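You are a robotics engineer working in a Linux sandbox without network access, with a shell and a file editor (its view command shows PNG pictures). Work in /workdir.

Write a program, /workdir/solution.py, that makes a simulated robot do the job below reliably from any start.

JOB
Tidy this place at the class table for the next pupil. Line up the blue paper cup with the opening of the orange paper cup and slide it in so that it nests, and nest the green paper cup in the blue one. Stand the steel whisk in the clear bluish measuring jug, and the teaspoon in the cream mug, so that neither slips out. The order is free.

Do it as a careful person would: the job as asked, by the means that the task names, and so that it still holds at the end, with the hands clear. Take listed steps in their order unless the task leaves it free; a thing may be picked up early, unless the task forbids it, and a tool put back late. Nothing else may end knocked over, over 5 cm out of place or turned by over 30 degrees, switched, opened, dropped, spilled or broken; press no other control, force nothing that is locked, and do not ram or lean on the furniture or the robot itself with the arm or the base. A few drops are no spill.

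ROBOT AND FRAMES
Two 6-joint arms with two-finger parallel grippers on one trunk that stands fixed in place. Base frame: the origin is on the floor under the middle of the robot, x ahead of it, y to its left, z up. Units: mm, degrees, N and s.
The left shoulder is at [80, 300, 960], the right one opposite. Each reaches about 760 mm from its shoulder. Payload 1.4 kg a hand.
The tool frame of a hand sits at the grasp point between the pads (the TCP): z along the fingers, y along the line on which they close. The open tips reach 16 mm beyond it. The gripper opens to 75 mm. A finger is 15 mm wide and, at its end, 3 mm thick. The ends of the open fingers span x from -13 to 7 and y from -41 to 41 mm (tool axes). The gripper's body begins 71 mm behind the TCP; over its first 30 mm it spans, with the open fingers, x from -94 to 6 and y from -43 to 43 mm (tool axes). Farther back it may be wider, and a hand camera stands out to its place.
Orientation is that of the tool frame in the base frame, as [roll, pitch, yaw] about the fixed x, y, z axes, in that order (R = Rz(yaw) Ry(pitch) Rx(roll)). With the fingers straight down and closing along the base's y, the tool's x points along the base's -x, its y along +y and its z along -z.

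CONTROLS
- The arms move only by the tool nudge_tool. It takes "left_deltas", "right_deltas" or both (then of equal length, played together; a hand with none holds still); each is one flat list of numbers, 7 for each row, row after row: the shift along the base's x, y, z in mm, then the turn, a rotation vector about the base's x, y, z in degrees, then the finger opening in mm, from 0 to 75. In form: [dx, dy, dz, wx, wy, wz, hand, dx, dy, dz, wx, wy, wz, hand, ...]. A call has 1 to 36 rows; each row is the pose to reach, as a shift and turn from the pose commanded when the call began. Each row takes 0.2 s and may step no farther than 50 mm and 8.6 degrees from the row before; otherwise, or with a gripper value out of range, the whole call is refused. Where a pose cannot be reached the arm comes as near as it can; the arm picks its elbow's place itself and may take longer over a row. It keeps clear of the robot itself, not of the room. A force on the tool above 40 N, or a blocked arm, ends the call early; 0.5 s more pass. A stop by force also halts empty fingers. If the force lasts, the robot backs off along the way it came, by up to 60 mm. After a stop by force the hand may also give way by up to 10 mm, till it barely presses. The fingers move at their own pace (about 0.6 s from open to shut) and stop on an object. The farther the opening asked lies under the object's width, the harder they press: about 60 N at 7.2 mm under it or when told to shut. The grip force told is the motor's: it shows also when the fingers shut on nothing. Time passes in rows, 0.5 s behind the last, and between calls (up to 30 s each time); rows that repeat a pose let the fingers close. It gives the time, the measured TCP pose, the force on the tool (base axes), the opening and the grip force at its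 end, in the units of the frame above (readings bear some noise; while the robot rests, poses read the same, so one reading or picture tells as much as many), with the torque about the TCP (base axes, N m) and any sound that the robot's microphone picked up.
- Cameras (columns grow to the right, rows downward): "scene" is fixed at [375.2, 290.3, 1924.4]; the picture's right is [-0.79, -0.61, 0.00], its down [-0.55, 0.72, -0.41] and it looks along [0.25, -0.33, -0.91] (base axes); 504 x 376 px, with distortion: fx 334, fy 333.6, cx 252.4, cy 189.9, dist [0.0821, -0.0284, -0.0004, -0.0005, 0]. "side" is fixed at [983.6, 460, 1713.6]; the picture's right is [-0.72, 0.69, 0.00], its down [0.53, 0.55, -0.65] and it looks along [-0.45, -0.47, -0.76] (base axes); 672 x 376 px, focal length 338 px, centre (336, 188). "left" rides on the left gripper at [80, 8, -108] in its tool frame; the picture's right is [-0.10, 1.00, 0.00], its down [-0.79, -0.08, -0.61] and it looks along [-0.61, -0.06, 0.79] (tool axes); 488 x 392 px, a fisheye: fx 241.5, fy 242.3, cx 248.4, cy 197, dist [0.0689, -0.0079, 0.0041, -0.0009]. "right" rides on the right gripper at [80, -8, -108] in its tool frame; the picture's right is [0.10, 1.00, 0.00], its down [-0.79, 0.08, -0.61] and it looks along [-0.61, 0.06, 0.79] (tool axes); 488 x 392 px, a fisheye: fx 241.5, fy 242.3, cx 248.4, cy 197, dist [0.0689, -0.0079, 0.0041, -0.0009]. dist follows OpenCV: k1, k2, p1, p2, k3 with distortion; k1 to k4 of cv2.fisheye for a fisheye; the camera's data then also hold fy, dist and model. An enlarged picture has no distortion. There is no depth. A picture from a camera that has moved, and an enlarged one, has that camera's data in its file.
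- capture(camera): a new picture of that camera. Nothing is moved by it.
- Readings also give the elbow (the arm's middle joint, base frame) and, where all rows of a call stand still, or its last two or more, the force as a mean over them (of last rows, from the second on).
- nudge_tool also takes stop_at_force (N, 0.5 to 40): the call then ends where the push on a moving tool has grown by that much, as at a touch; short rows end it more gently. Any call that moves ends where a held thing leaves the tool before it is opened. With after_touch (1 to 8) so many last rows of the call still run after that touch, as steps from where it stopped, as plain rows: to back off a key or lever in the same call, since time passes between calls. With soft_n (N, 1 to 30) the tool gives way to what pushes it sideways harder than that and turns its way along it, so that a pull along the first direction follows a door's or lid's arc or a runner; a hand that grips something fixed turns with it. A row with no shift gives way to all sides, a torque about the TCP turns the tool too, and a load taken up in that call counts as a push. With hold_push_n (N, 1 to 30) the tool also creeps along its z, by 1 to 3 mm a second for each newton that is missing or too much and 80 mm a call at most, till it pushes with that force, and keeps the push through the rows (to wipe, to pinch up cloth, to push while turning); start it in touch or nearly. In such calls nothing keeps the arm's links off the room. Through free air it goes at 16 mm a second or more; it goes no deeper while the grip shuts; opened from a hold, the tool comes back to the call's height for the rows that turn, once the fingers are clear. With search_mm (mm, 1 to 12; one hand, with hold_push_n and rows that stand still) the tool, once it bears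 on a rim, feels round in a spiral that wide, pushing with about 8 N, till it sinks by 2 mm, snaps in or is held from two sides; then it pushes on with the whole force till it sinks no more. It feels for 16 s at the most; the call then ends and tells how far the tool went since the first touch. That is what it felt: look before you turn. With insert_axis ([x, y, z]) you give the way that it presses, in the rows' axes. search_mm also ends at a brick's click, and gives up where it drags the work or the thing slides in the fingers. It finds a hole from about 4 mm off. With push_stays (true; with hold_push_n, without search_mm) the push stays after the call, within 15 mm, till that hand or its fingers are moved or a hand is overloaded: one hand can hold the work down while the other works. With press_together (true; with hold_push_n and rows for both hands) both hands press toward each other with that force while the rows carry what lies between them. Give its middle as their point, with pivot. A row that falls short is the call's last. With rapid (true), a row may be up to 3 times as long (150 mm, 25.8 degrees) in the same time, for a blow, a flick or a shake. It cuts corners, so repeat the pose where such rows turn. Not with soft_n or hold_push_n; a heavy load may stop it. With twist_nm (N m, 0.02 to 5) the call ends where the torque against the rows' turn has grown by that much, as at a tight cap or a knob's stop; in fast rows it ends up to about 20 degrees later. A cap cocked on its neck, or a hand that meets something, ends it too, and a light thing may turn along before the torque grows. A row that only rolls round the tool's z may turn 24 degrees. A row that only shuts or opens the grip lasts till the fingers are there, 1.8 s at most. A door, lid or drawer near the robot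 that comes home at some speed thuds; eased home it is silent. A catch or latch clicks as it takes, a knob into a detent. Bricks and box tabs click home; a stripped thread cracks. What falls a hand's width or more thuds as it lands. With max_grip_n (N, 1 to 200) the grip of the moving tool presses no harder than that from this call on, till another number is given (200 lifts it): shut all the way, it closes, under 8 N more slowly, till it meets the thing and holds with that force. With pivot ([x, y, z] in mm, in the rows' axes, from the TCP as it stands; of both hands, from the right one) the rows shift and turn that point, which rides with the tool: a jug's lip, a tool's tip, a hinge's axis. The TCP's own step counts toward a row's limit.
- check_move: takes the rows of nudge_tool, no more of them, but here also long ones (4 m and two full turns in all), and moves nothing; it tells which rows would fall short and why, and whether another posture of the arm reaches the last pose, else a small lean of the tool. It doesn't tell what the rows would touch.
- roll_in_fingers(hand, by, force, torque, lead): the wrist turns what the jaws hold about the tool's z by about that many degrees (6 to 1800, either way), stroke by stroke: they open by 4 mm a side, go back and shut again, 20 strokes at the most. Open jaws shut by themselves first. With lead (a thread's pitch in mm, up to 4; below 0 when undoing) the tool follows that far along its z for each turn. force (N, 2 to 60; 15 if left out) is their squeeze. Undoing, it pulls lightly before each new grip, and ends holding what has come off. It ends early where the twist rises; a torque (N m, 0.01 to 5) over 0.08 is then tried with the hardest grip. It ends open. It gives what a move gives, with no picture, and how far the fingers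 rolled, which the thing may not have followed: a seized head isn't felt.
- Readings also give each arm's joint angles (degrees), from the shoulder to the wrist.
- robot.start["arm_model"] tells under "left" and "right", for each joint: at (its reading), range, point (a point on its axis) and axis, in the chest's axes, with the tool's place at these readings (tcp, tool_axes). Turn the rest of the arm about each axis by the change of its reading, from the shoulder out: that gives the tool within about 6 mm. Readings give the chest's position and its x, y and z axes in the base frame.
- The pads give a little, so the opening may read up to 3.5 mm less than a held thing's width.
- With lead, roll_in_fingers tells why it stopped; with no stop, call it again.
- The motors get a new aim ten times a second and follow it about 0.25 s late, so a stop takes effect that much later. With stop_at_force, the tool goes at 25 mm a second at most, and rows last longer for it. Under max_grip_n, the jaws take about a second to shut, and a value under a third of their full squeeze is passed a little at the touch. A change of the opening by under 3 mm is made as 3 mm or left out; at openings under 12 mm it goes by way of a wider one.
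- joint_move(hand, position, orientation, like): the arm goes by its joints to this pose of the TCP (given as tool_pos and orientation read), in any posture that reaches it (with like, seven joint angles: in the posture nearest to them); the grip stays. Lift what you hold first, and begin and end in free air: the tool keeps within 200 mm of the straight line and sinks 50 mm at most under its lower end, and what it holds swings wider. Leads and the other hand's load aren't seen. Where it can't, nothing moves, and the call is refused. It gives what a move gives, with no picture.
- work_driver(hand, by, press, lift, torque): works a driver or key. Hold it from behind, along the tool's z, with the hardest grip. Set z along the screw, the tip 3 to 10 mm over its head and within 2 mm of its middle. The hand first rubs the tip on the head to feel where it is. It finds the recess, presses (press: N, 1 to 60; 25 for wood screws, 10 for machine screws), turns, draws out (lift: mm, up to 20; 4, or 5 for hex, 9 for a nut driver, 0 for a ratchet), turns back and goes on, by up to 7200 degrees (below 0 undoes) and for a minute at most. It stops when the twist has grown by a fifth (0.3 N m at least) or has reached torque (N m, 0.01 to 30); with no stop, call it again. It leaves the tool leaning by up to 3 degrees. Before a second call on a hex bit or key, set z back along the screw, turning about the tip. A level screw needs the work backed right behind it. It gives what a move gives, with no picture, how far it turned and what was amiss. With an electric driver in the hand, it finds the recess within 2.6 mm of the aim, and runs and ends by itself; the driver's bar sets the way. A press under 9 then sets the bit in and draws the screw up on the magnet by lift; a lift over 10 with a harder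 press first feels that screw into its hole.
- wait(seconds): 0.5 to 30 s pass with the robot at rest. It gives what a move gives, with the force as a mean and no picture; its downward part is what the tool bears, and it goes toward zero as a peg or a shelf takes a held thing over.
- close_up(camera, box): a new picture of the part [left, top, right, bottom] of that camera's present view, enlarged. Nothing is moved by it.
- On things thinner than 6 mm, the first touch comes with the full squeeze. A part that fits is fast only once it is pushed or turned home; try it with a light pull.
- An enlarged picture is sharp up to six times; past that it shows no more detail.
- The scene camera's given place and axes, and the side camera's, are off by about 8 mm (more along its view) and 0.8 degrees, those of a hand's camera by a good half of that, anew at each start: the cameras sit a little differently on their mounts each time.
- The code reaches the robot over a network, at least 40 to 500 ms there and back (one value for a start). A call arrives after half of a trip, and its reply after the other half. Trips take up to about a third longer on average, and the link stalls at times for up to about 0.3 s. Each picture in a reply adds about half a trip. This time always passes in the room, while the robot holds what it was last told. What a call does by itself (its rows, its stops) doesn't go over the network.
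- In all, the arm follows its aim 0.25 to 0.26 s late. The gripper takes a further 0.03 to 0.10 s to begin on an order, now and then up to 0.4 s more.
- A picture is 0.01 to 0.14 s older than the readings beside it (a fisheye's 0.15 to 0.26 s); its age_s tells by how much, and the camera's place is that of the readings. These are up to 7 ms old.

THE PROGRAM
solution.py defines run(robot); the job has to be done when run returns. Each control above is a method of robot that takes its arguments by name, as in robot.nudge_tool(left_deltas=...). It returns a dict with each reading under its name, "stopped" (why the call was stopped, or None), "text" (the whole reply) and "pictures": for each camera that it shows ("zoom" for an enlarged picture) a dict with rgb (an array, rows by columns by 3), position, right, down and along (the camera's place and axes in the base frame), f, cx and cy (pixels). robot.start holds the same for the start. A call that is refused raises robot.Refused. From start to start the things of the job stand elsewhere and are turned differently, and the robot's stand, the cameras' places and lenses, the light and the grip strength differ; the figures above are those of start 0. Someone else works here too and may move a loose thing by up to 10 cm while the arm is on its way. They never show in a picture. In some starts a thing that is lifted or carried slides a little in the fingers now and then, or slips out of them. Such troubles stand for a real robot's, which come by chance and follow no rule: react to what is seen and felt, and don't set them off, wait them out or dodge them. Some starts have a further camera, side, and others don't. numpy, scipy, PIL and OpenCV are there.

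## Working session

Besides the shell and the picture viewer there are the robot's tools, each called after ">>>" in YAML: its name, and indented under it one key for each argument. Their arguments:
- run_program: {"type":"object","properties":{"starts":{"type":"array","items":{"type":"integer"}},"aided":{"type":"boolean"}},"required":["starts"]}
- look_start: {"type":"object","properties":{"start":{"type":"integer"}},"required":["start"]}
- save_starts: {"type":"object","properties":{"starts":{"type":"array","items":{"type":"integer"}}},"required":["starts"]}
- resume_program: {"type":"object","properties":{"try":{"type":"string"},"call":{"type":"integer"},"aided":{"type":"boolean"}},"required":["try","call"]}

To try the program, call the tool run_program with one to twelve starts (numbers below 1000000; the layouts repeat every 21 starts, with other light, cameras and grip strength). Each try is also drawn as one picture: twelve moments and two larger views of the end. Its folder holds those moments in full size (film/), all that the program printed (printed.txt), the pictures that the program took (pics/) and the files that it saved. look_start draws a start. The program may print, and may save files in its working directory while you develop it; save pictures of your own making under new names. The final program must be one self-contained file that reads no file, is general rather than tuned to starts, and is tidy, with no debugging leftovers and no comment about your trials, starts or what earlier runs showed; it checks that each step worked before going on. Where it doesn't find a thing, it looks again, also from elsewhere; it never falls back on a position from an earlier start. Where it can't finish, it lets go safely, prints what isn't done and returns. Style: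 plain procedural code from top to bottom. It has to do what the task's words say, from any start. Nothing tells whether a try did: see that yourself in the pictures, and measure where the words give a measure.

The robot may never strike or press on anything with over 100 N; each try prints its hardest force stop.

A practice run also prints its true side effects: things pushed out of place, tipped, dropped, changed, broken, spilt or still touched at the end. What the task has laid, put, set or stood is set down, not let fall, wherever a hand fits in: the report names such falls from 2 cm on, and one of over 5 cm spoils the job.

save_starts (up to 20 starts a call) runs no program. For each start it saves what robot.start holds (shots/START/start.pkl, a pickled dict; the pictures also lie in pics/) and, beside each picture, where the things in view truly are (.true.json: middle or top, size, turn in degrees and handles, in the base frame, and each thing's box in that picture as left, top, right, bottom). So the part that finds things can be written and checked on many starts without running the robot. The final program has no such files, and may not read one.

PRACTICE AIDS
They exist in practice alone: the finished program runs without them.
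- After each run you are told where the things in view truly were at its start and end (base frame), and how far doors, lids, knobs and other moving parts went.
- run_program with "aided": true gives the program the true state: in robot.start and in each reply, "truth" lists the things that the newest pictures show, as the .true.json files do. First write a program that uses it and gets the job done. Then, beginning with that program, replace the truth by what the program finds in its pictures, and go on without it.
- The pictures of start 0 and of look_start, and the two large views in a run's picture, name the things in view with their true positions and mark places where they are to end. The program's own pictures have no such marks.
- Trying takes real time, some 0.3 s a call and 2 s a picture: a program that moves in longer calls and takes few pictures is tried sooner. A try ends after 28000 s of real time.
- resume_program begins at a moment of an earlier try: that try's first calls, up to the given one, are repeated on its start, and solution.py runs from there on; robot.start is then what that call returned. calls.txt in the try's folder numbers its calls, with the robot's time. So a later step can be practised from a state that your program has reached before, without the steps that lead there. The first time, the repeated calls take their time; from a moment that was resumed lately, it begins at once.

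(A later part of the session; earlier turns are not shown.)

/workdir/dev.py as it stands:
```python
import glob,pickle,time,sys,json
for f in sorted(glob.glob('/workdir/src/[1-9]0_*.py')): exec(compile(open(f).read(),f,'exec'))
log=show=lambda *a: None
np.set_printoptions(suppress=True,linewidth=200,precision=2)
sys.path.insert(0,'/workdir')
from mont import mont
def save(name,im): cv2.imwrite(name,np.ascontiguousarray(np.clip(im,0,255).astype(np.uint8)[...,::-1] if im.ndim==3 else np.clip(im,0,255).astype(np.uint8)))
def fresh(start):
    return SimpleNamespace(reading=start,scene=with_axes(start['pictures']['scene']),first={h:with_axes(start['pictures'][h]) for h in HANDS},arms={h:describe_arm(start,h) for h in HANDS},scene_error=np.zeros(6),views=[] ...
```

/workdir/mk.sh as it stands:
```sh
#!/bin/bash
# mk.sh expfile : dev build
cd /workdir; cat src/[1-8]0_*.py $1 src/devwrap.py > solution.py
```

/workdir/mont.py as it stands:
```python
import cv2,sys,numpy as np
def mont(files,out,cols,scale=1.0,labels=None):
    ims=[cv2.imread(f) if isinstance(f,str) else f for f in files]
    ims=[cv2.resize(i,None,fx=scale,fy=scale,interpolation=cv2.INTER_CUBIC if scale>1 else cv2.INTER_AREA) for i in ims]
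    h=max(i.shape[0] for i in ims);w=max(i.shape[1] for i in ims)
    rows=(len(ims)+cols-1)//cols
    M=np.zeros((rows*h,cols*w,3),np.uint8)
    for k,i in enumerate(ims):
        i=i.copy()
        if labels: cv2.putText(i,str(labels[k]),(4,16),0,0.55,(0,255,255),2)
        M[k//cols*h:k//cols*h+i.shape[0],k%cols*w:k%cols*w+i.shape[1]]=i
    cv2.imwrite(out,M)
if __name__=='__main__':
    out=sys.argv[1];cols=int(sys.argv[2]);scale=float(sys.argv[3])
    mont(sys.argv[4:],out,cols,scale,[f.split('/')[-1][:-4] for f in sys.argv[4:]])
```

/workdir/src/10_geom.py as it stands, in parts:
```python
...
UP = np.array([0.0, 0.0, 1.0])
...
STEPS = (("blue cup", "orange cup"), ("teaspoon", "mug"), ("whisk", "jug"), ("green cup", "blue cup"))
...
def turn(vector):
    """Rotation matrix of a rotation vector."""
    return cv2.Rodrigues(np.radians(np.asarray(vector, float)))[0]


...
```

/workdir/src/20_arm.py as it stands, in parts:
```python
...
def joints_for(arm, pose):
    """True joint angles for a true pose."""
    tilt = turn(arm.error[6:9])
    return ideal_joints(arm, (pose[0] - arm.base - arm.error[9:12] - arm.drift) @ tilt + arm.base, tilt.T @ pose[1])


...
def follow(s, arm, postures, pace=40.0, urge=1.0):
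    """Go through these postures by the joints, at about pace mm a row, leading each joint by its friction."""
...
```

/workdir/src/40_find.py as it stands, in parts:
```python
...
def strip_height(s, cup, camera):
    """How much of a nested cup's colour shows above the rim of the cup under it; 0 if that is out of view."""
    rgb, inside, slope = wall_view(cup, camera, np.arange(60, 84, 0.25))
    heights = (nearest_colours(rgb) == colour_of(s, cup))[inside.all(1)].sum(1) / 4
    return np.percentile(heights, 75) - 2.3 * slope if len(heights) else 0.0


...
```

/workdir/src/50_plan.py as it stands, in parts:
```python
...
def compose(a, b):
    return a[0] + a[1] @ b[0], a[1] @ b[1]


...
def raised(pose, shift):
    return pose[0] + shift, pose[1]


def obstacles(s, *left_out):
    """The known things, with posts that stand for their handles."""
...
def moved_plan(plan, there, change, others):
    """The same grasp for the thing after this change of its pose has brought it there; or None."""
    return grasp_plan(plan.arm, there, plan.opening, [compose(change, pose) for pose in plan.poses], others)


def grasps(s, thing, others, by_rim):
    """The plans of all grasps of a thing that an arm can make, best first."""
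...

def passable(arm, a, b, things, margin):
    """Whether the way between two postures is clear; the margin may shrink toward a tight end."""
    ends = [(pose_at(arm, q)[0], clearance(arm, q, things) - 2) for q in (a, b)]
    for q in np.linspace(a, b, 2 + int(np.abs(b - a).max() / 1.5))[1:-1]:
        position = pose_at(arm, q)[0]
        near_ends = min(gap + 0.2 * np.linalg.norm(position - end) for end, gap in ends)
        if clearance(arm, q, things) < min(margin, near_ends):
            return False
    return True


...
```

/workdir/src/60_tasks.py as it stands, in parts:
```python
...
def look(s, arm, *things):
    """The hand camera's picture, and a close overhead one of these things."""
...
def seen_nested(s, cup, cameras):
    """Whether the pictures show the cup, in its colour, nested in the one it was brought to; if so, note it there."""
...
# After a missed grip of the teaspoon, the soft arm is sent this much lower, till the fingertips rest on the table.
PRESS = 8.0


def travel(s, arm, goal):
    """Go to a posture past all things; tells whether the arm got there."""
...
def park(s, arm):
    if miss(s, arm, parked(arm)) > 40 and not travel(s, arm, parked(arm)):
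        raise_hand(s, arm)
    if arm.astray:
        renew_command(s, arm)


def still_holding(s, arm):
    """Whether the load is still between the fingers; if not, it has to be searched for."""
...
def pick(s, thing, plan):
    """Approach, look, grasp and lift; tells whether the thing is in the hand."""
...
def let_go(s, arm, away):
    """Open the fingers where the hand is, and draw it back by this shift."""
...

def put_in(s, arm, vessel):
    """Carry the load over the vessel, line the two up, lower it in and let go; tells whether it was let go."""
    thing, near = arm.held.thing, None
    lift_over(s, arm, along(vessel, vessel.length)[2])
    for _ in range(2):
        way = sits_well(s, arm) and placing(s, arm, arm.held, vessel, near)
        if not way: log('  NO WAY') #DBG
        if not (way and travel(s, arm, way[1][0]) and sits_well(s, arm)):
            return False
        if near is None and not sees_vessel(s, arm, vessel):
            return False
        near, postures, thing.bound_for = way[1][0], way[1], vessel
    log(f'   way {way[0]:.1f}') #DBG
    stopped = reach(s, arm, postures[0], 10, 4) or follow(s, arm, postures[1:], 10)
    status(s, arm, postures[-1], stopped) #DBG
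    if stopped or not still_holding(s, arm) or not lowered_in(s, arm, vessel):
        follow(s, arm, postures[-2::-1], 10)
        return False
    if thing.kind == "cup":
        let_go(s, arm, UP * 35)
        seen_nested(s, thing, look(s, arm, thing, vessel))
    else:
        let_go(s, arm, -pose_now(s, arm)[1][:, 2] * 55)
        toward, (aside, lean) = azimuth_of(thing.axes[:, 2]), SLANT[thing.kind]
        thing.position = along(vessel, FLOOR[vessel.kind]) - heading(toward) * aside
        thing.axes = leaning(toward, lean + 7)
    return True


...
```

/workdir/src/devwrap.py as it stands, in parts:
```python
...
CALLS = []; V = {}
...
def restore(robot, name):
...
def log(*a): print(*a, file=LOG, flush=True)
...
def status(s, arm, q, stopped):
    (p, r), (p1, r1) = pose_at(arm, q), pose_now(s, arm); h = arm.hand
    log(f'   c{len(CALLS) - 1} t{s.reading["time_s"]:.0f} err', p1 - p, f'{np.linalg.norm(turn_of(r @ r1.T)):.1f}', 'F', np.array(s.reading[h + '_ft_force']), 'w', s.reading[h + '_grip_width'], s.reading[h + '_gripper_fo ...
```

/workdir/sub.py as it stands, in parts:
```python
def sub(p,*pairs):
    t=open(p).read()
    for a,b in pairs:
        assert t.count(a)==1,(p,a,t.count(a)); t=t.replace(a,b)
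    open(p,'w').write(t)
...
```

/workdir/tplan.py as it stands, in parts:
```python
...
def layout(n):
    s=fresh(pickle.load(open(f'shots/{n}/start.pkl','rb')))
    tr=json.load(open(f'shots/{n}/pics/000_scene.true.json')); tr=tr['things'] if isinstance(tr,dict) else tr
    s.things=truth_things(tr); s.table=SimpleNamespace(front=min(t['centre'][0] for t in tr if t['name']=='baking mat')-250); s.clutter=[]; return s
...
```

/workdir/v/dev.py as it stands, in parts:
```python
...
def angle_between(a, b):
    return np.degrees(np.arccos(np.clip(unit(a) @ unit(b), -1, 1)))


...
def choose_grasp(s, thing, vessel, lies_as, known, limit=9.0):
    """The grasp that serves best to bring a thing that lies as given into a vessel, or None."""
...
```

```bash
cd /workdir && cat src/devwrap.py src/exp13.py src/exp12.py lg.sh sub.py cuptl.py
```

```text
# ---- development wrapper
import pickle as _pk, time as _time, traceback as _tb
np.set_printoptions(suppress=True, linewidth=200, precision=1)
CALLS = []; V = {}
def _wrap(robot):
    w = SimpleNamespace(start=robot.start, Refused=robot.Refused)
    CALLS.append(('start', {}, robot.start))
    def make(name):
        def f(**kw):
            r = getattr(robot, name)(**kw); CALLS.append((name, kw, r)); return r
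        return f
    for name in ('nudge_tool', 'capture', 'close_up', 'wait', 'check_move', 'joint_move'):
        setattr(w, name, make(name))
    return w
def keep(s, name='state.pkl'):
    r = s.robot; s.robot = None; _pk.dump(s, open(name, 'wb')); s.robot = r
    log('kept', name, 'after call', len(CALLS) - 1)
def restore(robot, name):
    s = _pk.load(open(name, 'rb')); s.robot = robot
    s.reading = robot.wait(seconds=0.5)
    for h, arm in s.arms.items():
        arm.__dict__.setdefault('drift', np.zeros(3)); arm.__dict__.setdefault('astray', False)
        if not hasattr(arm, 'command'):
            C = _pk.load(open(name.rsplit('/', 1)[0] + '/calls.pkl', 'rb')); cmd = read_pose(C[0][2], h)
            for n, kw, r in C:
                d = kw.get(h + '_deltas')
                if d: cmd = (cmd[0] + d[-7:-4], turn(d[-4:-1]) @ cmd[1])
            arm.command = cmd
    if not hasattr(s, 'glimpses'):
        s.glimpses = [(v.arm, v.picture) for v in s.views]; s.clutter = []
        s.things = {name: make_thing(name.split()[-1], np.zeros(3), np.eye(3)) for name in NAMES}; map_table(s)
    s.glimpses = [true_camera(*g) if isinstance(g, tuple) else g for g in s.glimpses]
    for t in s.things.values(): t.__dict__.setdefault('bound_for', None); t.__dict__.setdefault('misses', 0); t.__dict__.setdefault('doubts', 0); t.__dict__.setdefault('setbacks', 0); t.__dict__.setdefault('empty', None); t.profile = PROFILES[t.kind]; t.length = t.profile[-1, 0]
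    return s
_run = run
def run(robot):
    try:
        _run(_wrap(robot))
    except Exception:
        _tb.print_exc()
    finally:
        _pk.dump(CALLS, open('calls.pkl', 'wb'))
SHOWN = [0]
def draw(cam, things, colour=(0, 255, 0)):
    im = np.ascontiguousarray(cam['rgb'][..., ::-1]).copy()
    for th in things:
        for pts, c in ((outline(th, cam['position'])[0], (255, 0, 255)), (visible_outline(th, cam)[0], colour)):
            for u, v in project(cam, pts):
                if 0 <= u < im.shape[1] - 2 and 0 <= v < im.shape[0] - 2: im[int(round(v)), int(round(u))] = c
    return im
def true_of(thing):
    for name, kw, r in CALLS[:-9:-1]:
        c = [t for t in r.get('truth') or [] if t['name'].split()[-1] == thing.kind]
        mid = middle_of(thing) - heading(thing.handle) * -{'mug': 19, 'jug': 15}.get(thing.kind, 0)
        if c:
            t = min(c, key=lambda t: np.linalg.norm(t['centre'] - mid))
            return f"T{np.round(np.array(t['centre']) - mid).astype(int)} z{t['centre'][2]:.0f} t{t['tilt']}/{angle_between(thing.axes[:, 2], UP):.0f}"
    return ''
LOG = open('log.txt', 'w')
def log(*a): print(*a, file=LOG, flush=True)
def show(s, tag, thing, cameras, before):
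    mid = thing.length / 2
    if len(cameras) <= 2:
        SHOWN[0] += 1
        ims = [draw(c, [thing]) for c in cameras]; h = max(i.shape[0] for i in ims)
        cv2.imwrite(f'look{SHOWN[0]:02d}_{tag}.jpg', np.hstack([np.pad(i, ((0, h - i.shape[0]), (0, 0), (0, 0))) for i in ims]), [1, 93])
    log(f' [{SHOWN[0]}]' if len(cameras) <= 2 else '    ~', f'c{len(CALLS) - 1}', tag, thing.kind, 'mv', along(thing, mid) - before[0] - before[1][:, 2] * mid, f'{angle_between(thing.axes[:, 2], before[1][:, 2]):.1f}d L{likeness(thing, cameras):.2f}',
          *([supports(thing, [c]) for c in cameras] if len(cameras) <= 2 else []), true_of(thing), *(['D', cameras[0]['arm'].drift] if 'arm' in cameras[0] else []))
def survey_report(s, above):
    log(f'SURVEY c{len(CALLS) - 1}', 'unseen', [n for n, t in s.things.items() if not t.seen], 'clutter', [(p.position[:2], round(p.profile[0, 1])) for p in s.clutter])
def status(s, arm, q, stopped):
    (p, r), (p1, r1) = pose_at(arm, q), pose_now(s, arm); h = arm.hand
    log(f'   c{len(CALLS) - 1} t{s.reading["time_s"]:.0f} err', p1 - p, f'{np.linalg.norm(turn_of(r @ r1.T)):.1f}', 'F', np.array(s.reading[h + '_ft_force']), 'w', s.reading[h + '_grip_width'], s.reading[h + '_gripper_force'], stopped or '')


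STATE = '/workdir/runs/041_start234/at96.pkl'


def note(s, tag):
    c = sorted([t for t in s.reading['truth'] if t['name'] == 'paper cup' and np.hypot(t['centre'][0] - 641, t['centre'][1] - 99) < 70], key=lambda t: t['centre'][2])
    print(tag, f"{s.reading['time_s']:.0f}s", [(*np.array(t['centre'], int).tolist(), int(t['yaw']), t['tilt']) for t in c], round(s.reading['left_ft_force'][2], 1))
    return c


def run(robot):
    s = restore(robot, STATE)
    arm = next(a for a in s.arms.values() if a.held); thing = arm.held.thing
    note(s, 'start')
    place_load(s, arm); m = middle_of(thing); pose = pose_now(s, arm)
    for down, twist in ((8, 0), (8, 6), (8, 12), (8, 18), (8, 9), (8, 0), (8, -9), (8, -18)):
        follow(s, arm, [joints_for(arm, compose((m - UP * down, turn(UP * twist)), raised(pose, -m)))], 8)
        note(s, f'{down} {twist}')
    let_go(s, arm, UP * 35); note(s, 'free')


def plain(arm, a, b, pace):
    return np.linalg.norm(b[0] - a[0]) > pace or np.linalg.norm(turn_of(b[1] @ a[1].T)) > min(pace / 4, 8)


def run(robot):
    global too_far
    s = restore(robot, '/workdir/runs/031_start104/state2.pkl')
    arm = s.arms['left']
    capped = too_far
    for bend in (17, 19, 22):
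      for rule in (plain, capped):
        too_far = rule
        rng = np.random.default_rng(bend)
        out = []
        for k in range(10):
            a = np.array([-10 + rng.normal() * 5, 50, 45, -15, 100, 5]) + arm.error[:6] + np.array([0, -1, 2, -1, 0, 0]) * rng.uniform(-5, 15) + [0, rng.uniform(-10, 0), 0, 0, 0, 0]
            b = np.array([-10, 75 - bend / 2, BEND + bend, -6 - bend / 2, 106.7, 5.6]) + arm.error[:6]
            for q in (a, b):
                st = follow(s, arm, [q], 28)
                out.append('%s%.0f/%.0f' % ('STOP' if st else '', np.linalg.norm(s.reading['left_ft_force']), s.reading['left_joint angles'][3] - BEND) if q is b or st else '')
                if arm.astray: renew_command(s, arm)
        log(bend, rule.__name__, *out)
#!/bin/bash
# lg.sh RUN [pattern-to-drop]: compact log
grep -v '^    ~.*located' runs/$1/log.txt | sed -E 's/\[[-0-9. ]*\] \[[-0-9. ]*\] T/T/; s/\[[-0-9. ]*\] \[[-0-9. ]*\] *$//; s/ +/ /g; s/\[ /[/g; s/ \]/]/g; s/clutter .*//' | cut -c1-150
def sub(p,*pairs):
    t=open(p).read()
    for a,b in pairs:
        assert t.count(a)==1,(p,a,t.count(a)); t=t.replace(a,b)
    open(p,'w').write(t)
def between(p,a,b,new):
    t=open(p).read(); i=t.index(a); j=t.index(b,i); open(p,'w').write(t[:i]+new+t[j:])
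"""timeline of the cups near the orange one"""
import pickle,numpy as np,sys
for run in sys.argv[1:]:
    C=pickle.load(open(f'runs/{run}/calls.pkl','rb')); T=C[0][2].get('truth')
    o=np.array([t for t in T if t['name']=='paper cup'][1]['centre']); o0=o.copy(); tm=0; out=[]; last=None
    for i,(n,kw,r) in enumerate(C):
        tm=r.get('time_s',tm)
        c=sorted([t for t in r.get('truth') or [] if t['name']=='paper cup' and np.hypot(*(t['centre']-o)[:2])<40],key=lambda t:t['centre'][2])
        if c and c[0]['centre'][2]<915:
            o=np.array(c[0]['centre']); key=(len(c),*np.round((o-o0)[:2]/3),round(c[-1]['centre'][2]/10))
            if key!=last and len(c)>1: out.append(f"c{i} {tm:.0f}s ({(o-o0)[0]:.0f},{(o-o0)[1]:.0f}) "+'/'.join(f"{t['centre'][2]:.0f}t{t['tilt']}" for t in c))
            last=key
    print(run,' | '.join(out))
```

```bash
cd /workdir && cp -r src src_bak8 && cat tplan.py | head -50 && python - <<'EOF'
from sub import *
sub('src/50_plan.py', ('''def passable(arm, a, b, things, margin):''', '''def twist_about(thing, angle):
    """The change of pose that turns a standing thing in its place."""
    return compose((thing.position, turn(UP * angle)), (-thing.position, np.eye(3)))


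def choose_twist(s, arm, cup, angles):
    """The best grasp of a standing cup with which this arm can turn it by one of these angles, and that angle."""
    others, best, limit = obstacles(s, cup), (None, 0), 9.0
    for plan, angle in product(grasps(s, cup, others, by_rim=True), angles):
        turned = plan.arm is arm and plan.cost < limit and moved_plan(plan, cup, twist_about(cup, angle), others)
        if turned and plan.cost + turned.cost < limit:
            best, limit = (plan, angle), plan.cost + turned.cost
    V['twist'] = limit #DBG
    return best


def passable(arm, a, b, things, margin):'''))
sub('src/60_tasks.py', ('''PRESS = 8.0
''', '''PRESS = 8.0
# A nested cup that shows more of its colour than this has jammed short of its seat; a small turn frees it.
SEATED, TWIST = 13.3, 18.0
'''), ('''def put_in(s, arm, vessel):''', '''def turn_in_place(s, arm, cup):
    """Lift a nested cup a little, turn it and lower it again; tells whether there was a way."""
    plan, angle = choose_twist(s, arm, cup, (-TWIST, TWIST))
    log('TWIST', angle, f"{V['twist']:.1f}") #DBG
    if plan and pick(s, cup, plan):
        poses = [raised(compose(twist_about(cup.inside, angle * share), plan.poses[-1]), UP * height)
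                 for share, height in ((0.5, 28), (1, 28), (1, 10))]
        follow(s, arm, [joints_for(arm, pose) for pose in poses], 8)
        status(s, arm, joints_for(arm, poses[-1]), 'twisted') #DBG
    return plan is not None


def seat(s, arm, cup):
    """Let a cup slide into the one under it; a cup that is to bear another must go all the way home."""
    for twists_left in (2, 1, 0):
        if still_holding(s, arm):
            let_go(s, arm, UP * 35)
        cameras = look(s, arm, cup, cup.bound_for)
        bears = any(s.things[target] is cup for _, target in STEPS)
        jammed = seen_nested(s, cup, cameras) and strip_height(s, cup, cameras[0]) > SEATED
        log(f'   strip {strip_height(s, cup, cameras[0]):.1f}') #DBG
        if not (bears and jammed and twists_left and turn_in_place(s, arm, cup)):
            return


def put_in(s, arm, vessel):'''), ('''        let_go(s, arm, UP * 35)
        seen_nested(s, thing, look(s, arm, thing, vessel))
    else:''', '''        seat(s, arm, thing)
    else:'''))
EOF
```

```text
exec(open('dev.py').read())
def truth_things(truth):
    things={}; cups=list(COLOURED[:3])
    for t in truth:
        n=t['name']
        if n=='paper cup': things[cups.pop(0)]=make_thing('cup',[*t['centre'][:2],TABLE],np.eye(3))
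        if n in('mug','measuring jug'):
            k=n.split()[-1]; c=np.array(t['centre'])-(19 if k=='mug' else 15)*heading(t['yaw']); things[k]=make_thing(k,[c[0],c[1],TABLE],np.eye(3)); things[k].handle=t['yaw']
        if n in PARTS: things[n]=lying(n,*t['centre'][:2],t['yaw']+180)
    return things
def layout(n):
    s=fresh(pickle.load(open(f'shots/{n}/start.pkl','rb')))
    tr=json.load(open(f'shots/{n}/pics/000_scene.true.json')); tr=tr['things'] if isinstance(tr,dict) else tr
    s.things=truth_things(tr); s.table=SimpleNamespace(front=min(t['centre'][0] for t in tr if t['name']=='baking mat')-250); s.clutter=[]; return s
if __name__=='__main__':
  order=[STEPS[int(c)] for c in sys.argv[3]]; back=float(sys.argv[4])
  for n in range(int(sys.argv[1]),int(sys.argv[2])):
    s=layout(n); out=[]; t0=time.time()
    for arm in s.arms.values(): arm.error[9]=-back
    for a,b in order:
        th,v=s.things[a],s.things[b]; known={}; r=choose_grasp(s,th,v,th,known); pre=''
        if not r or r.cost>3 and th.kind!="cup":
            sh=choose_shift(s,th,v,known,r.cost-0.5 if r else 15)
            if sh:
                pre=f"[{r.cost if r else 99:.0f}{sh[0].arm.hand[0]}]"
                th.position,th.axes=compose(sh[1].poses[-1],holding(th,sh[0].poses[-1]).pose); r=choose_grasp(s,th,v,th,known)
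        if r:
            arm=r.arm; p=r.poses[-1]; pitch=angle_between(p[1][:,2],UP)-90
            held=holding(th,(p[0],p[1]@turn([0,max(FLATTEST_PINCH-pitch,0)*(th.kind=='cup'),0])))
            w=placing(s,arm,held,v); p2=pose_at(arm,w[1][-1]); th.position,th.axes=compose(p2,held.pose); L=angle_between(th.axes[:,2],UP)
            if th.kind=='cup': th.position,th.axes=v.position+UP*34,np.eye(3)
            else:
                toward,(aside,lean)=azimuth_of(th.axes[:,2]),SLANT[th.kind]; th.position,th.axes=along(v,FLOOR[v.kind])-heading(toward)*aside,leaning(toward,lean+7)
            th.inside=v
            out.append(f"{a[:2]} {pre}{arm.hand[0]}{r.cost:.1f} "+(f"p{pitch:.0f}" if th.kind=='cup' else '')+f"L{L:.0f}")
        else: out.append(a[:2]+' NONE')
    print(n,'|'.join(out),round(time.time()-t0),flush=True)
```

```bash
cd /workdir && cat tmc.py | head -70
```

```text
import os
exec(open('tplan.py').read().split("if __name__")[0].replace("open('dev.py').read()","open('dev.py').read().replace('/workdir/src/','/workdir/'+os.environ.get('SRC','src')+'/')"))
cal=[pickle.load(open(f,'rb')) for f in sorted(glob.glob('runs/024*/state2.pkl'))+['runs/031_start104/state2.pkl']]
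errs=[{h:a.error for h,a in c.arms.items()} for c in cal]; del cal
rng=np.random.default_rng(1)
for n in [int(a) for a in sys.argv[1:]]:
    s=layout(n); out=[]; t0=time.time()
    for h,arm in s.arms.items(): arm.error=errs[n%len(errs)][h].copy()
    for a,b in STEPS:
        th,v=s.things[a],s.things[b]; known={}; r=choose_grasp(s,th,v,th,known); pre=''
        if not r or r.cost>3 and th.kind!="cup":
            sh=choose_shift(s,th,v,known,r.cost-0.5 if r else 15)
            if sh:
                pre=f"[{r.cost if r else 99:.0f}{sh[0].arm.hand[0]}]"
                th.position,th.axes=compose(sh[1].poses[-1],holding(th,sh[0].poses[-1]).pose); r=choose_grasp(s,th,v,th,known)
        if r:
            arm=r.arm; p=r.poses[-1]; pitch=angle_between(p[1][:,2],UP)-90
            held=holding(th,(p[0],p[1]@turn([0,max(FLATTEST_PINCH-pitch,0)*(th.kind=='cup'),0])))
            bad=0
            for k in range(6):
                sg=(1,-1)[k%2]
                rot=turn(np.array([rng.normal()*1.5,sg*(1+abs(rng.normal())*2.5)*(1.5 if th.kind=='cup' else 1),rng.normal()*1.5]))
                h2=SimpleNamespace(thing=th,pose=compose((np.array([0,0,12])+rng.normal(size=3)*1.5,rot),raised(held.pose,-np.array([0,0,12]))))
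                arm.drift=rng.normal(size=3)*2
                bad+=placing(s,arm,h2,v) is None
            arm.drift=np.zeros(3)
            w=placing(s,arm,held,v); p2=pose_at(arm,w[1][-1]); th.position,th.axes=compose(p2,held.pose); L=angle_between(th.axes[:,2],UP)
            bend=min(q[2]-arm.error[2]-BEND for q in w[1])
            if th.kind=='cup': th.position,th.axes=v.position+UP*34,np.eye(3)
            else:
                toward,(aside,lean)=azimuth_of(th.axes[:,2]),SLANT[th.kind]; th.position,th.axes=along(v,FLOOR[v.kind])-heading(toward)*aside,leaning(toward,lean+7)
            th.inside=v
            out.append(f"{a[:2]} {pre}{arm.hand[0]}{r.cost:.1f}/{w[0]:.1f} "+(f"p{pitch:.0f}" if th.kind=='cup' else '')+f"L{L:.0f} e{bend:.0f}"+(f" BAD{bad}" if bad else ''))
        else: out.append(a[:2]+' NONE')
    print(n,'|'.join(out),round(time.time()-t0),flush=True)
```

```bash
cd /workdir && cat dev.py | head -20; cat > ttw.py <<'EOF'
exec(open('tplan.py').read().split("if __name__")[0])
cal=[pickle.load(open(f,'rb')) for f in sorted(glob.glob('runs/024*/state2.pkl'))+['runs/031_start104/state2.pkl']]
errs=[{h:a.error for h,a in c.arms.items()} for c in cal]; del cal
for n in [int(a) for a in sys.argv[1:]]:
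    s=layout(n); t0=time.time()
    for h,arm in s.arms.items(): arm.error=errs[n%len(errs)][h].copy()
    th,v=s.things['blue cup'],s.things['orange cup']
    r=choose_grasp(s,th,v,th,{})
    th.position,th.axes,th.inside=v.position+UP*34,np.eye(3),v
    out=[]
    for arm in s.arms.values():
        t0=time.time(); plan,a=choose_twist(s,arm,th,(-18,18))
        out.append(f"{'*' if r and arm is r.arm else ' '}{arm.hand[0]} {V['twist']:.1f} {a} "+(f"p{angle_between(plan.poses[-1][1][:,2],UP)-90:.0f}" if plan else ''))
    print(n,v.position[:2].round(),*out,f'{time.time()-t0:.1f}s',flush=True)
EOF
export OMP_NUM_THREADS=1; python ttw.py $(seq 0 10) > /tmp/a.txt & python ttw.py $(seq 11 20) > /tmp/b.txt; wait; cat /tmp/a.txt /tmp/b.txt
```

```text
import glob,pickle,time,sys,json
for f in sorted(glob.glob('/workdir/src/[1-9]0_*.py')): exec(compile(open(f).read(),f,'exec'))
log=show=lambda *a: None
np.set_printoptions(suppress=True,linewidth=200,precision=2)
sys.path.insert(0,'/workdir')
from mont import mont
def save(name,im): cv2.imwrite(name,np.ascontiguousarray(np.clip(im,0,255).astype(np.uint8)[...,::-1] if im.ndim==3 else np.clip(im,0,255).astype(np.uint8)))
def fresh(start):
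    return SimpleNamespace(reading=start,scene=with_axes(start['pictures']['scene']),first={h:with_axes(start['pictures'][h]) for h in HANDS},arms={h:describe_arm(start,h) for h in HANDS},scene_error=np.zeros(6),views=[],things={})Traceback (most recent call last):
  File "/workdir/ttw.py", line 12, in <module>
    t0=time.time(); plan,a=choose_twist(s,arm,th,(-18,18))
                           ~~~~~~~~~~~~^^^^^^^^^^^^^^^^^^^
  File "/workdir/src/50_plan.py", line 290, in choose_twist
    V['twist'] = limit #DBG
    ^
NameError: name 'V' is not defined. Did you mean: 'v'?
Traceback (most recent call last):
  File "/workdir/ttw.py", line 12, in <module>
    t0=time.time(); plan,a=choose_twist(s,arm,th,(-18,18))
                           ~~~~~~~~~~~~^^^^^^^^^^^^^^^^^^^
  File "/workdir/src/50_plan.py", line 290, in choose_twist
    V['twist'] = limit #DBG
    ^
NameError: name 'V' is not defined. Did you mean: 'v'?
```

```bash
cd /workdir && sed -i '1a V={}' ttw.py; export OMP_NUM_THREADS=1; python ttw.py $(seq 0 10) > /tmp/a.txt & python ttw.py $(seq 11 20) > /tmp/b.txt; wait; cat /tmp/a.txt /tmp/b.txt
```

```text
0 [650.  98.] *l 0.0 -18 p38  r 9.0 0  0.2s
1 [652.   0.] *l 0.7 -18 p30  r 0.7 18 p30 0.3s
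2 [712. 145.] *l 1.1 18 p25  r 9.0 0  0.2s
3 [641.  99.] *l 0.0 -18 p38  r 1.8 18 p16 0.3s
4 [652. -50.]  l 1.1 -18 p25 *r 0.0 18 p38 0.3s
5 [568.  43.] *l 0.0 -18 p38  r 0.0 18 p38 0.5s
6 [652.  50.] *l 0.0 -18 p38  r 1.5 18 p20 0.3s
7 [652.  50.] *l 0.7 -18 p30  r 1.5 18 p25 0.3s
8 [684. 149.] *l 0.7 -18 p30  r 9.0 0  0.2s
9 [622. 102.] *l 0.0 -18 p38  r 1.1 18 p25 0.4s
10 [552.  50.] *l 0.0 -18 p38  r 0.0 18 p38 0.5s
11 [652. 100.] *l 0.0 -18 p38  r 2.2 -18 p12 0.2s
12 [602. 100.] *l 0.0 -18 p38  r 1.1 18 p25 0.3s
13 [652.   0.]  l 0.7 -18 p30 *r 0.7 18 p30 0.3s
14 [602.   0.] *l 0.0 -18 p38  r 0.0 -18 p38 0.4s
15 [731. 148.] *l 1.1 18 p25  r 9.0 0  0.2s
16 [602.  99.] *l 0.0 -18 p38  r 1.1 18 p25 0.4s
17 [602.   0.] *l 0.0 -18 p38  r 0.0 18 p38 0.5s
18 [560. 102.] *l 0.0 -18 p38  r 0.2 18 p38 0.4s
19 [520. 101.]  l 0.0 -18 p38 *r 0.0 18 p38 0.6s
20 [597.  99.] *l 0.0 -18 p38  r 1.1 18 p25 0.4s
```

```bash
cd /workdir && cat > src/exp14.py <<'EOF'


STATE = '/workdir/runs/041_start234/at96.pkl'


def run(robot):
    s = restore(robot, STATE)
    arm = next(a for a in s.arms.values() if a.held); thing = arm.held.thing
    seat(s, arm, thing)
    park(s, arm)
    last = None
    for i, (n, kw, r) in enumerate(CALLS):
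        c = sorted([t for t in r.get('truth') or [] if t['name'] == 'paper cup' and np.hypot(t['centre'][0] - 641, t['centre'][1] - 99) < 70], key=lambda t: t['centre'][2])
        row = [(*np.array(t['centre'], int).tolist(), int(t['yaw']), t['tilt']) for t in c]
        if row != last and row: print(i, n, r.get('time_s'), row)
        last = row
EOF
./mk.sh src/exp14.py
```

```text
(no output)
```

>>> resume_program:
  try: "041_start234"
  call: 96
  aided: true

```text
start 234: the program ran to its end; ended at 220 s after 53 calls; force stops 0; side effects: none; picture: runs/049_start234/film.png
truly, at the start (base frame, mm): paper cup middle [398.0, 211.0, 902.0], turned -50.0 degrees; paper cup middle [641.0, 99.0, 902.0], turned -110.0 degrees; paper cup middle [776.0, 288.0, 902.0], turned -167.0 degrees; whisk middle [483.0, -260.0, 877.0], turned 75.0 degrees; measuring jug middle [696.0, -294.0, 924.0], turned 102.0 degrees; teaspoon middle [432.0, 59.0, 858.0], turned 137.0 degrees; mug middle [612.0, -29.0, 899.0], turned -16.0 degrees; lidded tub middle [660.0, 540.0, 884.0], turned -164.0 degrees; lidded tub lid middle [660.0, 540.0, 916.0], turned -164.0 degrees; baking mat middle [650.0, 553.0, 851.0], its own corners [[400.0, 898.0, 851.0], [400.0, 208.0, 851.0], [900.0, 208.0, 851.0], [900.0, 898.0, 851.0]], 100% lying open; baking mat middle [655.0, -155.0, 851.0], its own corners [[405.0, 185.0, 851.0], [405.0, -495.0, 851.0], [905.0, -495.0, 851.0], [905.0, 185.0, 851.0]], 100% lying open
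truly, at the end (base frame, mm): paper cup middle [641.0, 98.0, 934.0], turned -94.0 degrees; paper cup middle [641.0, 98.0, 901.0], turned -128.0 degrees; paper cup middle [776.0, 288.0, 902.0], turned -167.0 degrees; whisk middle [483.0, -260.0, 877.0], turned 75.0 degrees; measuring jug middle [696.0, -294.0, 924.0], turned 102.0 degrees; teaspoon middle [432.0, 59.0, 858.0], turned 137.0 degrees; mug middle [612.0, -29.0, 899.0], turned -16.0 degrees
0 start 147.8 [(641, 99, 902, -110, 0), (641, 100, 944, -59, 1)]
2 nudge_tool 150.5 [(641, 99, 901, -110, 1), (640, 100, 943, -59, 1)]
3 nudge_tool 152.0 [(641, 99, 901, -110, 0), (641, 99, 937, -59, 0)]
19 nudge_tool 169.3 [(642, 98, 902, -108, 1), (643, 98, 939, -57, 1)]
20 nudge_tool 170.9 [(639, 101, 926, -107, 1), (640, 100, 962, -56, 1)]
21 wait 172.1 [(639, 101, 925, -107, 1), (640, 100, 962, -56, 1)]
24 nudge_tool 179.4 [(639, 99, 903, -125, 2), (640, 99, 940, -75, 2)]
25 nudge_tool 180.9 [(639, 99, 902, -125, 2), (640, 98, 939, -75, 2)]
26 nudge_tool 182.3 [(639, 99, 902, -125, 1), (639, 99, 939, -75, 1)]
40 nudge_tool 197.8 [(638, 99, 902, -128, 1), (638, 99, 939, -78, 1)]
41 nudge_tool 199.7 [(638, 100, 929, -128, 1), (638, 100, 966, -77, 1)]
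45 nudge_tool 208.1 [(641, 98, 902, -128, 0), (641, 101, 951, -95, 2)]
46 nudge_tool 209.6 [(641, 98, 901, -128, 0), (640, 101, 948, -95, 1)]
47 nudge_tool 211.0 [(641, 98, 901, -128, 1), (641, 98, 934, -94, 0)]
```

```bash
cd /workdir && cat runs/049_start234/log.txt | cut -c1-170 | sed -E 's/\[[-0-9. ]*\] \[[-0-9. ]*\] T/T/' ; ls runs/049_start234 runs/049_start234/pics | head -60
```

```text
 [1] c7 inside cup mv [ 0.6 -0.5  0.7] 0.2d L1.19 T[9 0 1] z937 t0/0 D [ 1.4  1.5 -0.3]
   colour 0.81
   strip 15.8
TWIST -18.0 0.0
 [2] c11 located cup mv [ 0.2 -0.2  0. ] 0.0d L1.32 T[9 0 2] z937 t0/0 D [ 1.4  1.2 -1.2]
   c12 t161 err [-0.7 -0.9 -0.4] 0.3 F [-0.2 -1.4  0.2] w 39.5 0.1 
 [3] c15 located cup mv [0.  0.3 0. ] 0.0d L1.28 T[9 0 2] z937 t0/0 D [ 0.7 -0.8 -0.8]
   c18 t166 err [-0.7 -0.9 -2.2] 0.3 F [ 1.1 -1.8 -1.6] w 39.5 0.1 
   c19 t169 err [ 1.1 -0.1  2.7] 0.5 F [ 0.3 -0.4 -0.5] w 7.0 23.7 closed
 [4] c23 held cup mv [0.4 0.6 0.9] 2.3d L0.95 T[10  0  2] z962 t1/3 D [ 1.3  0.1 -0.9]
   c24 t179 err [-1.  -0.9 -5.6] 0.7 F [ 4.4 -0.2  0.3] w 7.0 23.3 twisted
 [5] c30 inside cup mv [-2.3 -0.7  2. ] 1.7d L1.26 T[9 0 2] z939 t1/2 D [ 1.3  0.1 -0.9]
   colour 0.86
   strip 16.0
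TWIST -18.0 0.0
 [6] c34 located cup mv [ 1.2 -0.1  0. ] 0.0d L1.32 T[8 0 4] z939 t1/0 D [ 1.2  0.7 -2. ]
   c35 t191 err [-1.6 -0.8 -0.7] 0.3 F [-6.7  2.  -1.8] w 39.8 0.0 
 [7] c38 located cup mv [0.2 0.2 0. ] 0.0d L1.27 T[8 0 4] z939 t1/0 D [ 0.1 -1.1 -2.1]
   c39 t194 err [-0.9 -1.4 -2.4] 0.2 F [ 6.7 -2.7  1.5] w 39.8 0.1 
   c40 t198 err [-1.2 -0.7 -3.9] 0.5 F [ 4.4 -0.6  0.4] w 7.3 19.9 closed
 [8] c44 held cup mv [-3.8  1.4 -0.6] 1.0d L1.05 T[10 -1  5] z966 t1/1 D [-0.8 -1.  -2.1]
   c45 t208 err [-0.  -0.9 -1.7] 0.2 F [ 7.2 -1.9  2.4] w 7.3 19.4 twisted
 [9] c51 inside cup mv [-0.4 -0.7 -3.7] 0.6d L1.29 T[10  0  2] z934 t0/1 D [-0.8 -1.  -2.1]
   colour 0.81
   strip 11.0
runs/049_start234:
calls.pkl
calls.txt
film
film.png
log.txt
look01_inside.jpg
look02_located.jpg
look03_located.jpg
look04_held.jpg
look05_inside.jpg
look06_located.jpg
look07_located.jpg
look08_held.jpg
look09_inside.jpg
pics
printed.txt
solution.py

runs/049_start234/pics:
117_zoom.json
117_zoom.png
123_left.json
123_left.png
124_zoom.json
124_zoom.png
128_left.json
128_left.png
129_zoom.json
129_zoom.png
132_left.json
132_left.png
133_zoom.json
133_zoom.png
141_left.json
141_left.png
142_zoom.json
142_zoom.png
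149_left.json
149_left.png
150_zoom.json
150_zoom.png
153_left.json
153_left.png
154_zoom.json
154_zoom.png
158_left.json
158_left.png
159_zoom.json
159_zoom.png
165_left.json
165_left.png
166_zoom.json
166_zoom.png
173_left.json
173_left.png
174_zoom.json
174_zoom.png
```

```bash
cd /workdir && python - <<'EOF'
import cv2,numpy as np
P='runs/049_start234/pics/'
a=[cv2.imread(P+n+'.png') for n in ('123_left','141_left','158_left','142_zoom')]
a=[cv2.resize(i,(732,588),interpolation=cv2.INTER_CUBIC) for i in a]
cv2.imwrite('/tmp/v.png',np.vstack([np.hstack(a[:2]),np.hstack(a[2:])]))
EOF
```

```text
(no output)
```

View /tmp/v.png

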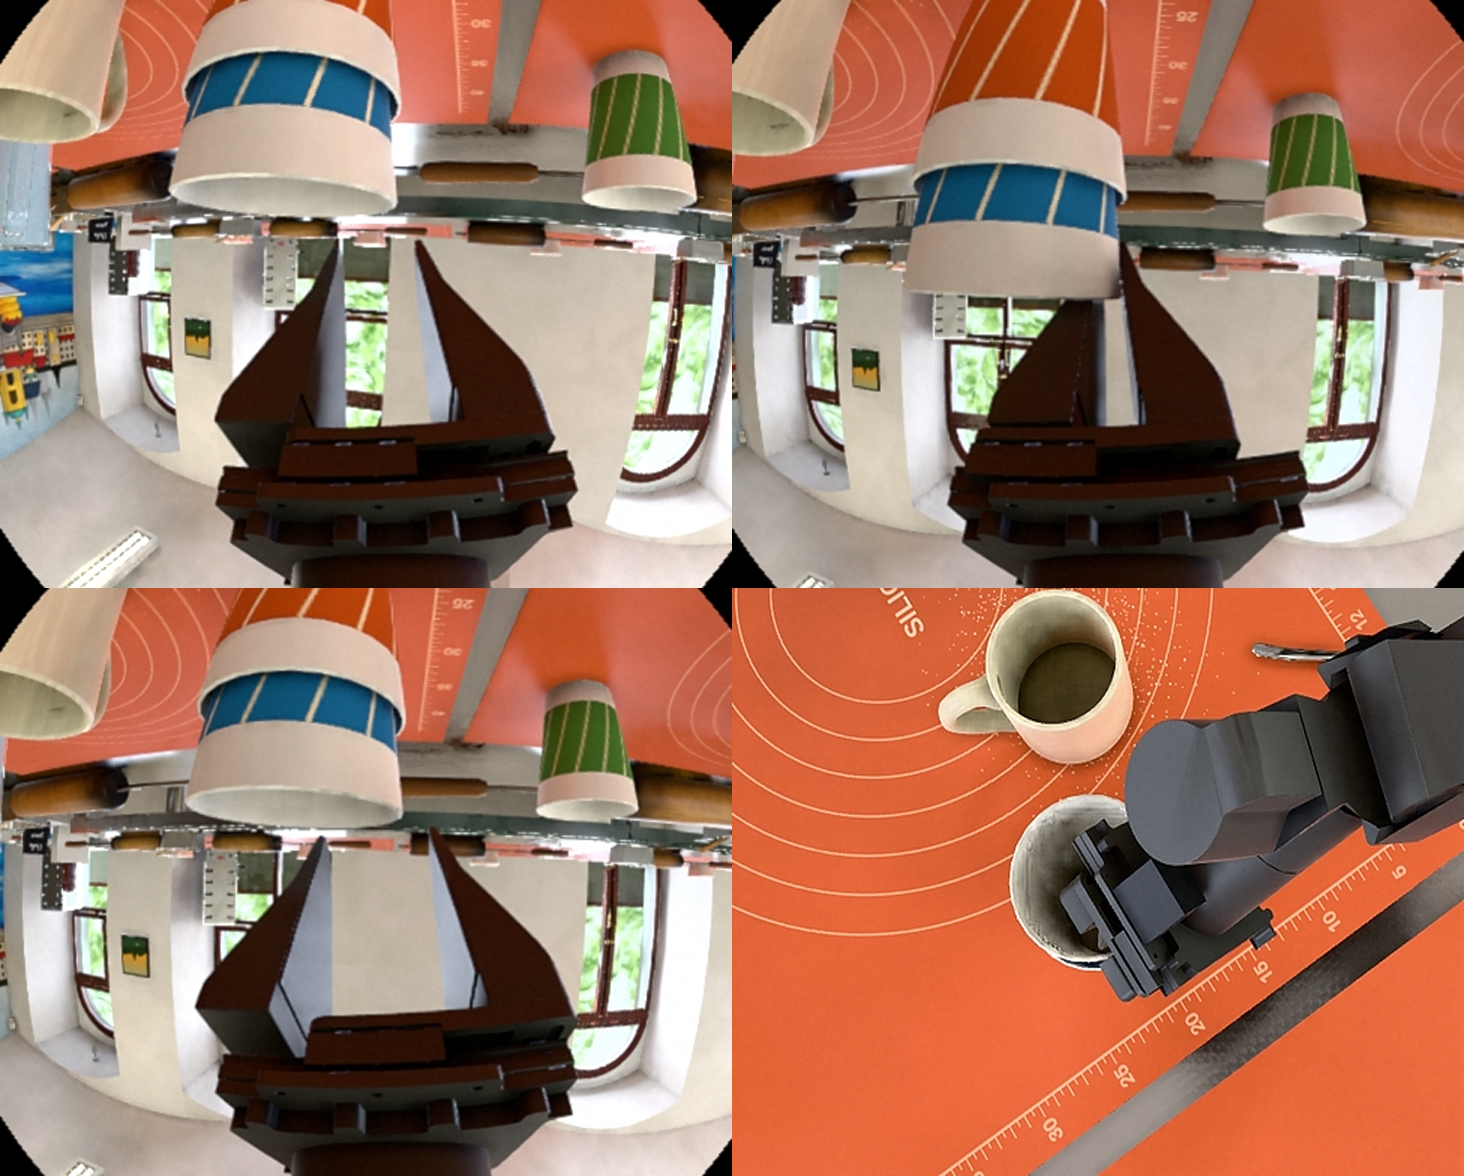

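```bash
cd /workdir && cat eseat3.py | head -40; cat replay.py | head -50
```

```text
from elooks import *
rows=[]
for f in sorted(glob.glob('v/seat/*.pkl')):
    for run,c,n,cams,truth in pickle.load(open(f,'rb')):
        things=cams[0]['things']; s=SimpleNamespace(things=things)
        for t in things.values(): t.profile=PROFILES[t.kind]; t.length=t.profile[-1,0]
        cup=things[n]; T=sorted([t for t in truth if apart(np.array(t['centre']),cup.position)<40],key=lambda t:t['centre'][2]); k=1+(n=='green cup')
        al=abs((T[k]['yaw']-T[k-1]['yaw']+18)%36-18); a=strip_height(s,cup,cams[0])
        cup.position,cup.axes=along(cup.bound_for,34),np.eye(3)
        rows.append((n[:2],round(al),f"{a:.1f}/{strip_height(s,cup,cams[0]):.1f}"))
for n in ('bl','gr'): print(n,' '.join(f"{r[1]}:{r[2]}" for r in sorted(rows) if r[0]==n))
"""replay.py RUN [file]: run the try's own solution.py (or another file) against its recorded replies; post-mortem in `ns`."""
import pickle,sys,os,types
class End(Exception): pass
def replay(run,file=None,patch=None):
    C=pickle.load(open(f'/workdir/runs/{run}/calls.pkl','rb')); i=[0]
    def make(name):
        def f(**kw):
            i[0]+=1
            if i[0]>=len(C) or C[i[0]][0]!=name: raise End(f'call {i[0]} {name} vs {C[i[0]][0] if i[0]<len(C) else None}')
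            return C[i[0]][2]
        return f
    robot=types.SimpleNamespace(start=C[0][2],Refused=RuntimeError,**{n:make(n) for n in ('nudge_tool','capture','close_up','wait','check_move','joint_move')})
    ns={}; file=file or f'/workdir/runs/{run}/solution.py'
    exec(compile(open(file).read(),file,'exec'),ns)
    if patch: patch(ns)
    os.makedirs('/workdir/v/replay',exist_ok=True); os.chdir('/workdir/v/replay')
    frames=[]
    try: ns['_run'](ns['_wrap'](robot))
    except Exception as e:
        print('ended:',repr(e)); tb=e.__traceback__
        while tb: frames.append((tb.tb_frame.f_code.co_name,tb.tb_frame.f_locals)); tb=tb.tb_next
    os.chdir('/workdir')
    return ns,dict(frames)
if __name__=='__main__': replay(*sys.argv[1:])
```

```bash
cd /workdir && cat elooks.py; ls v/seat v/ | head -80
```

```text
"""elooks.py kinds variant-dict...: refit the recorded two-camera looks"""
import sys,pickle,glob,copy,numpy as np
src=''.join(open(f).read() for f in sorted(glob.glob('src/[1-6]0_*.py')))
exec('\n'.join(l for l in src.split('\n') if not l.endswith('#DBG')))
np.set_printoptions(precision=1,suppress=True,linewidth=200)
def truth_of(th,o):
    c=[t for t in o['truth'] if t['name'].split()[-1]==th.kind]
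    mid=middle_of(th)-heading(th.handle)*-{'mug':19,'jug':15}.get(th.kind,0)+o['gauge']
    if not c: return None,None
    t=min(c,key=lambda t:np.linalg.norm(t['centre']-mid)); return np.array(t['centre'])-mid,t['tilt']
def cams_of(o,v):
    things=copy.deepcopy(o['cams'][0]['things']); th=things[o['name']]
    for t in things.values(): t.profile=PROFILES[t.kind]; t.length=t.profile[-1,0]
    cams=[dict(c,things=things) for c in o['cams']]
    rgb=cams[0]['rgb']
    if v.get('open') and th.kind=='cup': rgb=cv2.morphologyEx(rgb,cv2.MORPH_OPEN,disc(v['open']))
    cams[0]['edges']=edge_field(rgb); cams[1]['edges']=edge_field(cams[1]['rgb'])
    cams[0]['arm']=SimpleNamespace(drift=np.zeros(3))
    return things,cams
def tool_of(cam):
    side=1 if True else -1
    lens=np.array([[-0.10,1.0,0],[-0.79,-0.08,-0.61],[-0.61,-0.06,0.79]]).T
    lens=np.array([[0,1.0,0],[-0.79,0,-0.61],[-0.61,0,0.79]]).T
    ax=cam['axes']@lens.T; return cam['position']-ax@[80,0,-108],ax
def held_fit(th,cams,v):
    p,ax=tool_of(cams[0]); x,y,z=ax.T; d=v.get('drift',0)
    fit(th,cams[:1] if v.get('own') else cams,p+z*10,errors([y*6,x*2,z*2],[x*3,y*1.5,z*3],np.eye(3)*d if d else [],held=True))
def table_fit(th,cams,v):
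    d=v.get('drift',0); sp=v.get('spread',3)
    fit(th,cams,middle_of(th),errors([UP*3]*(th.kind in PARTS),np.eye(3)[:2]*sp,np.eye(3)*d if d else []))
def run(kinds,v,runs=None):
    global PRIOR; PRIOR=v.get('prior',0.5); rows=[]
    for f in sorted(glob.glob('v/looks/*.pkl')):
        if runs and not any(r in f for r in runs): continue
        L=pickle.load(open(f,'rb'))
        for i,o in enumerate(L):
            th=o['cams'][0]['things'][o['name']]
            if not(o['tag'].startswith('held') and th.kind in kinds) or o['start'] is None: continue
            nxt=L[i+1] if i+1<len(L) and L[i+1]['call']==o['call'] and L[i+1]['tag']=='located' else None
            things,cams=cams_of(o,v); th=things[o['name']]
            if angle_between(th.axes[:,2],o['start'][1][:,2])<9: th.position,th.axes=o['start']
            held_fit(th,cams,v); d1=cams[0]['arm'].drift.copy(); l1=likeness(th,cams); rel=l2=None
            if nxt:
                ve=things[nxt['name']]; table_fit(ve,cams,v); l2=likeness(ve,cams); th.position=th.position+cams[0]['arm'].drift-d1
                a,_=truth_of(th,o); b,_=truth_of(ve,o); rel=None if a is None or b is None else a-b
            e,tilt=truth_of(th,o)
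            rows.append(dict(id=f"{o['run']}:{o['call']}",kind=th.kind,e=e,tilt=tilt,mt=angle_between(th.axes[:,2],UP),l1=l1,l2=l2,rel=rel,d1=d1,d=cams[0]['arm'].drift))
    return rows
if __name__=='__main__':
    for spec in sys.argv[2:]:
        v=eval(f'dict({spec})'); R=run(sys.argv[1].split(','),v); R=[r for r in R if r['e'] is not None]
        rel=np.array([r['rel'] for r in R if r['rel'] is not None]); dt=np.array([r['mt']-r['tilt'] for r in R])
        h=np.hypot(rel[:,0],rel[:,1])
        print(spec,'n',len(R),len(rel),'rel xy med/90/max',np.percentile(h,[50,90,100]),'z',np.percentile(rel[:,2],[5,50,95]),'tilt',np.percentile(abs(dt),[50,90,100]),
              'L1',np.round(np.percentile([r['l1'] for r in R],[0,10,50]),2).tolist(),'L2',np.round(np.percentile([r['l2'] for r in R if r['l2'] is not None],[0,10,50]),2).tolist(),flush=True)
        if v.get('all'):
            for r in R: print(r['id'],r['kind'],'e',r['e'],f"t{r['tilt']}/{r['mt']:.0f} L{r['l1']:.2f}",r['l2'] and f"{r['l2']:.2f}",'rel',r['rel'],'d',r['d1'],r['d'])
        if v.get('bad'):
            for r in R:
                if r['rel'] is not None and np.hypot(*r['rel'][:2])>v['bad'] or abs(r['mt']-r['tilt'])>2 and r['kind']=='cup' or (r['l2'] or 1)<.95 or r['l1']<.95:
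                    print(' ',r['id'],'e',r['e'],f"t{r['tilt']}/{r['mt']:.0f} L{r['l1']:.2f}",r['l2'] and f"{r['l2']:.2f}",'rel',r['rel'],'d',r['d1'],r['d'])
v/:
a.jpg
a.png
b.png
col_006_start0.pkl
col_006_start10.pkl
col_006_start15.pkl
col_006_start19.pkl
col_006_start3.pkl
col_006_start5.pkl
col_006_start6.pkl
col_006_start8.pkl
col_017_start1.pkl
col_017_start5.pkl
col_020_start12.pkl
col_020_start19.pkl
col_020_start2.pkl
col_020_start4.pkl
col_020_start8.pkl
col_020_start9.pkl
col_021_start12.pkl
col_021_start16.pkl
col_021_start23.pkl
col_021_start24.pkl
col_021_start36.pkl
col_021_start40.pkl
col_024_start12.pkl
col_024_start16.pkl
col_024_start23.pkl
col_024_start40.pkl
col_031_start104.pkl
col_038_start107.pkl
col_038_start122.pkl
col_038_start123.pkl
col_038_start124.pkl
col_038_start125.pkl
dev.py
e1.txt
e2.txt
elbow.npy
first.pkl
looks
mc_a.txt
mc_b.txt
mc_new0.txt
mc_new1.txt
mc_old0.txt
mc_old1.txt
ms.py
noway.pkl
o1.txt
o2.txt
p0.txt
p1.txt
p2.txt
replay
replay024_start16
replay031_start104
replay041_start234
s1.pkl
s5.pkl
seat
walk.pkl

v/seat:
021_start12.pkl
021_start16.pkl
021_start23.pkl
021_start24.pkl
021_start36.pkl
021_start40.pkl
024_start12.pkl
024_start16.pkl
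024_start23.pkl
024_start40.pkl
038_start122.pkl
038_start123.pkl
038_start124.pkl
038_start125.pkl
041_start107.pkl
```

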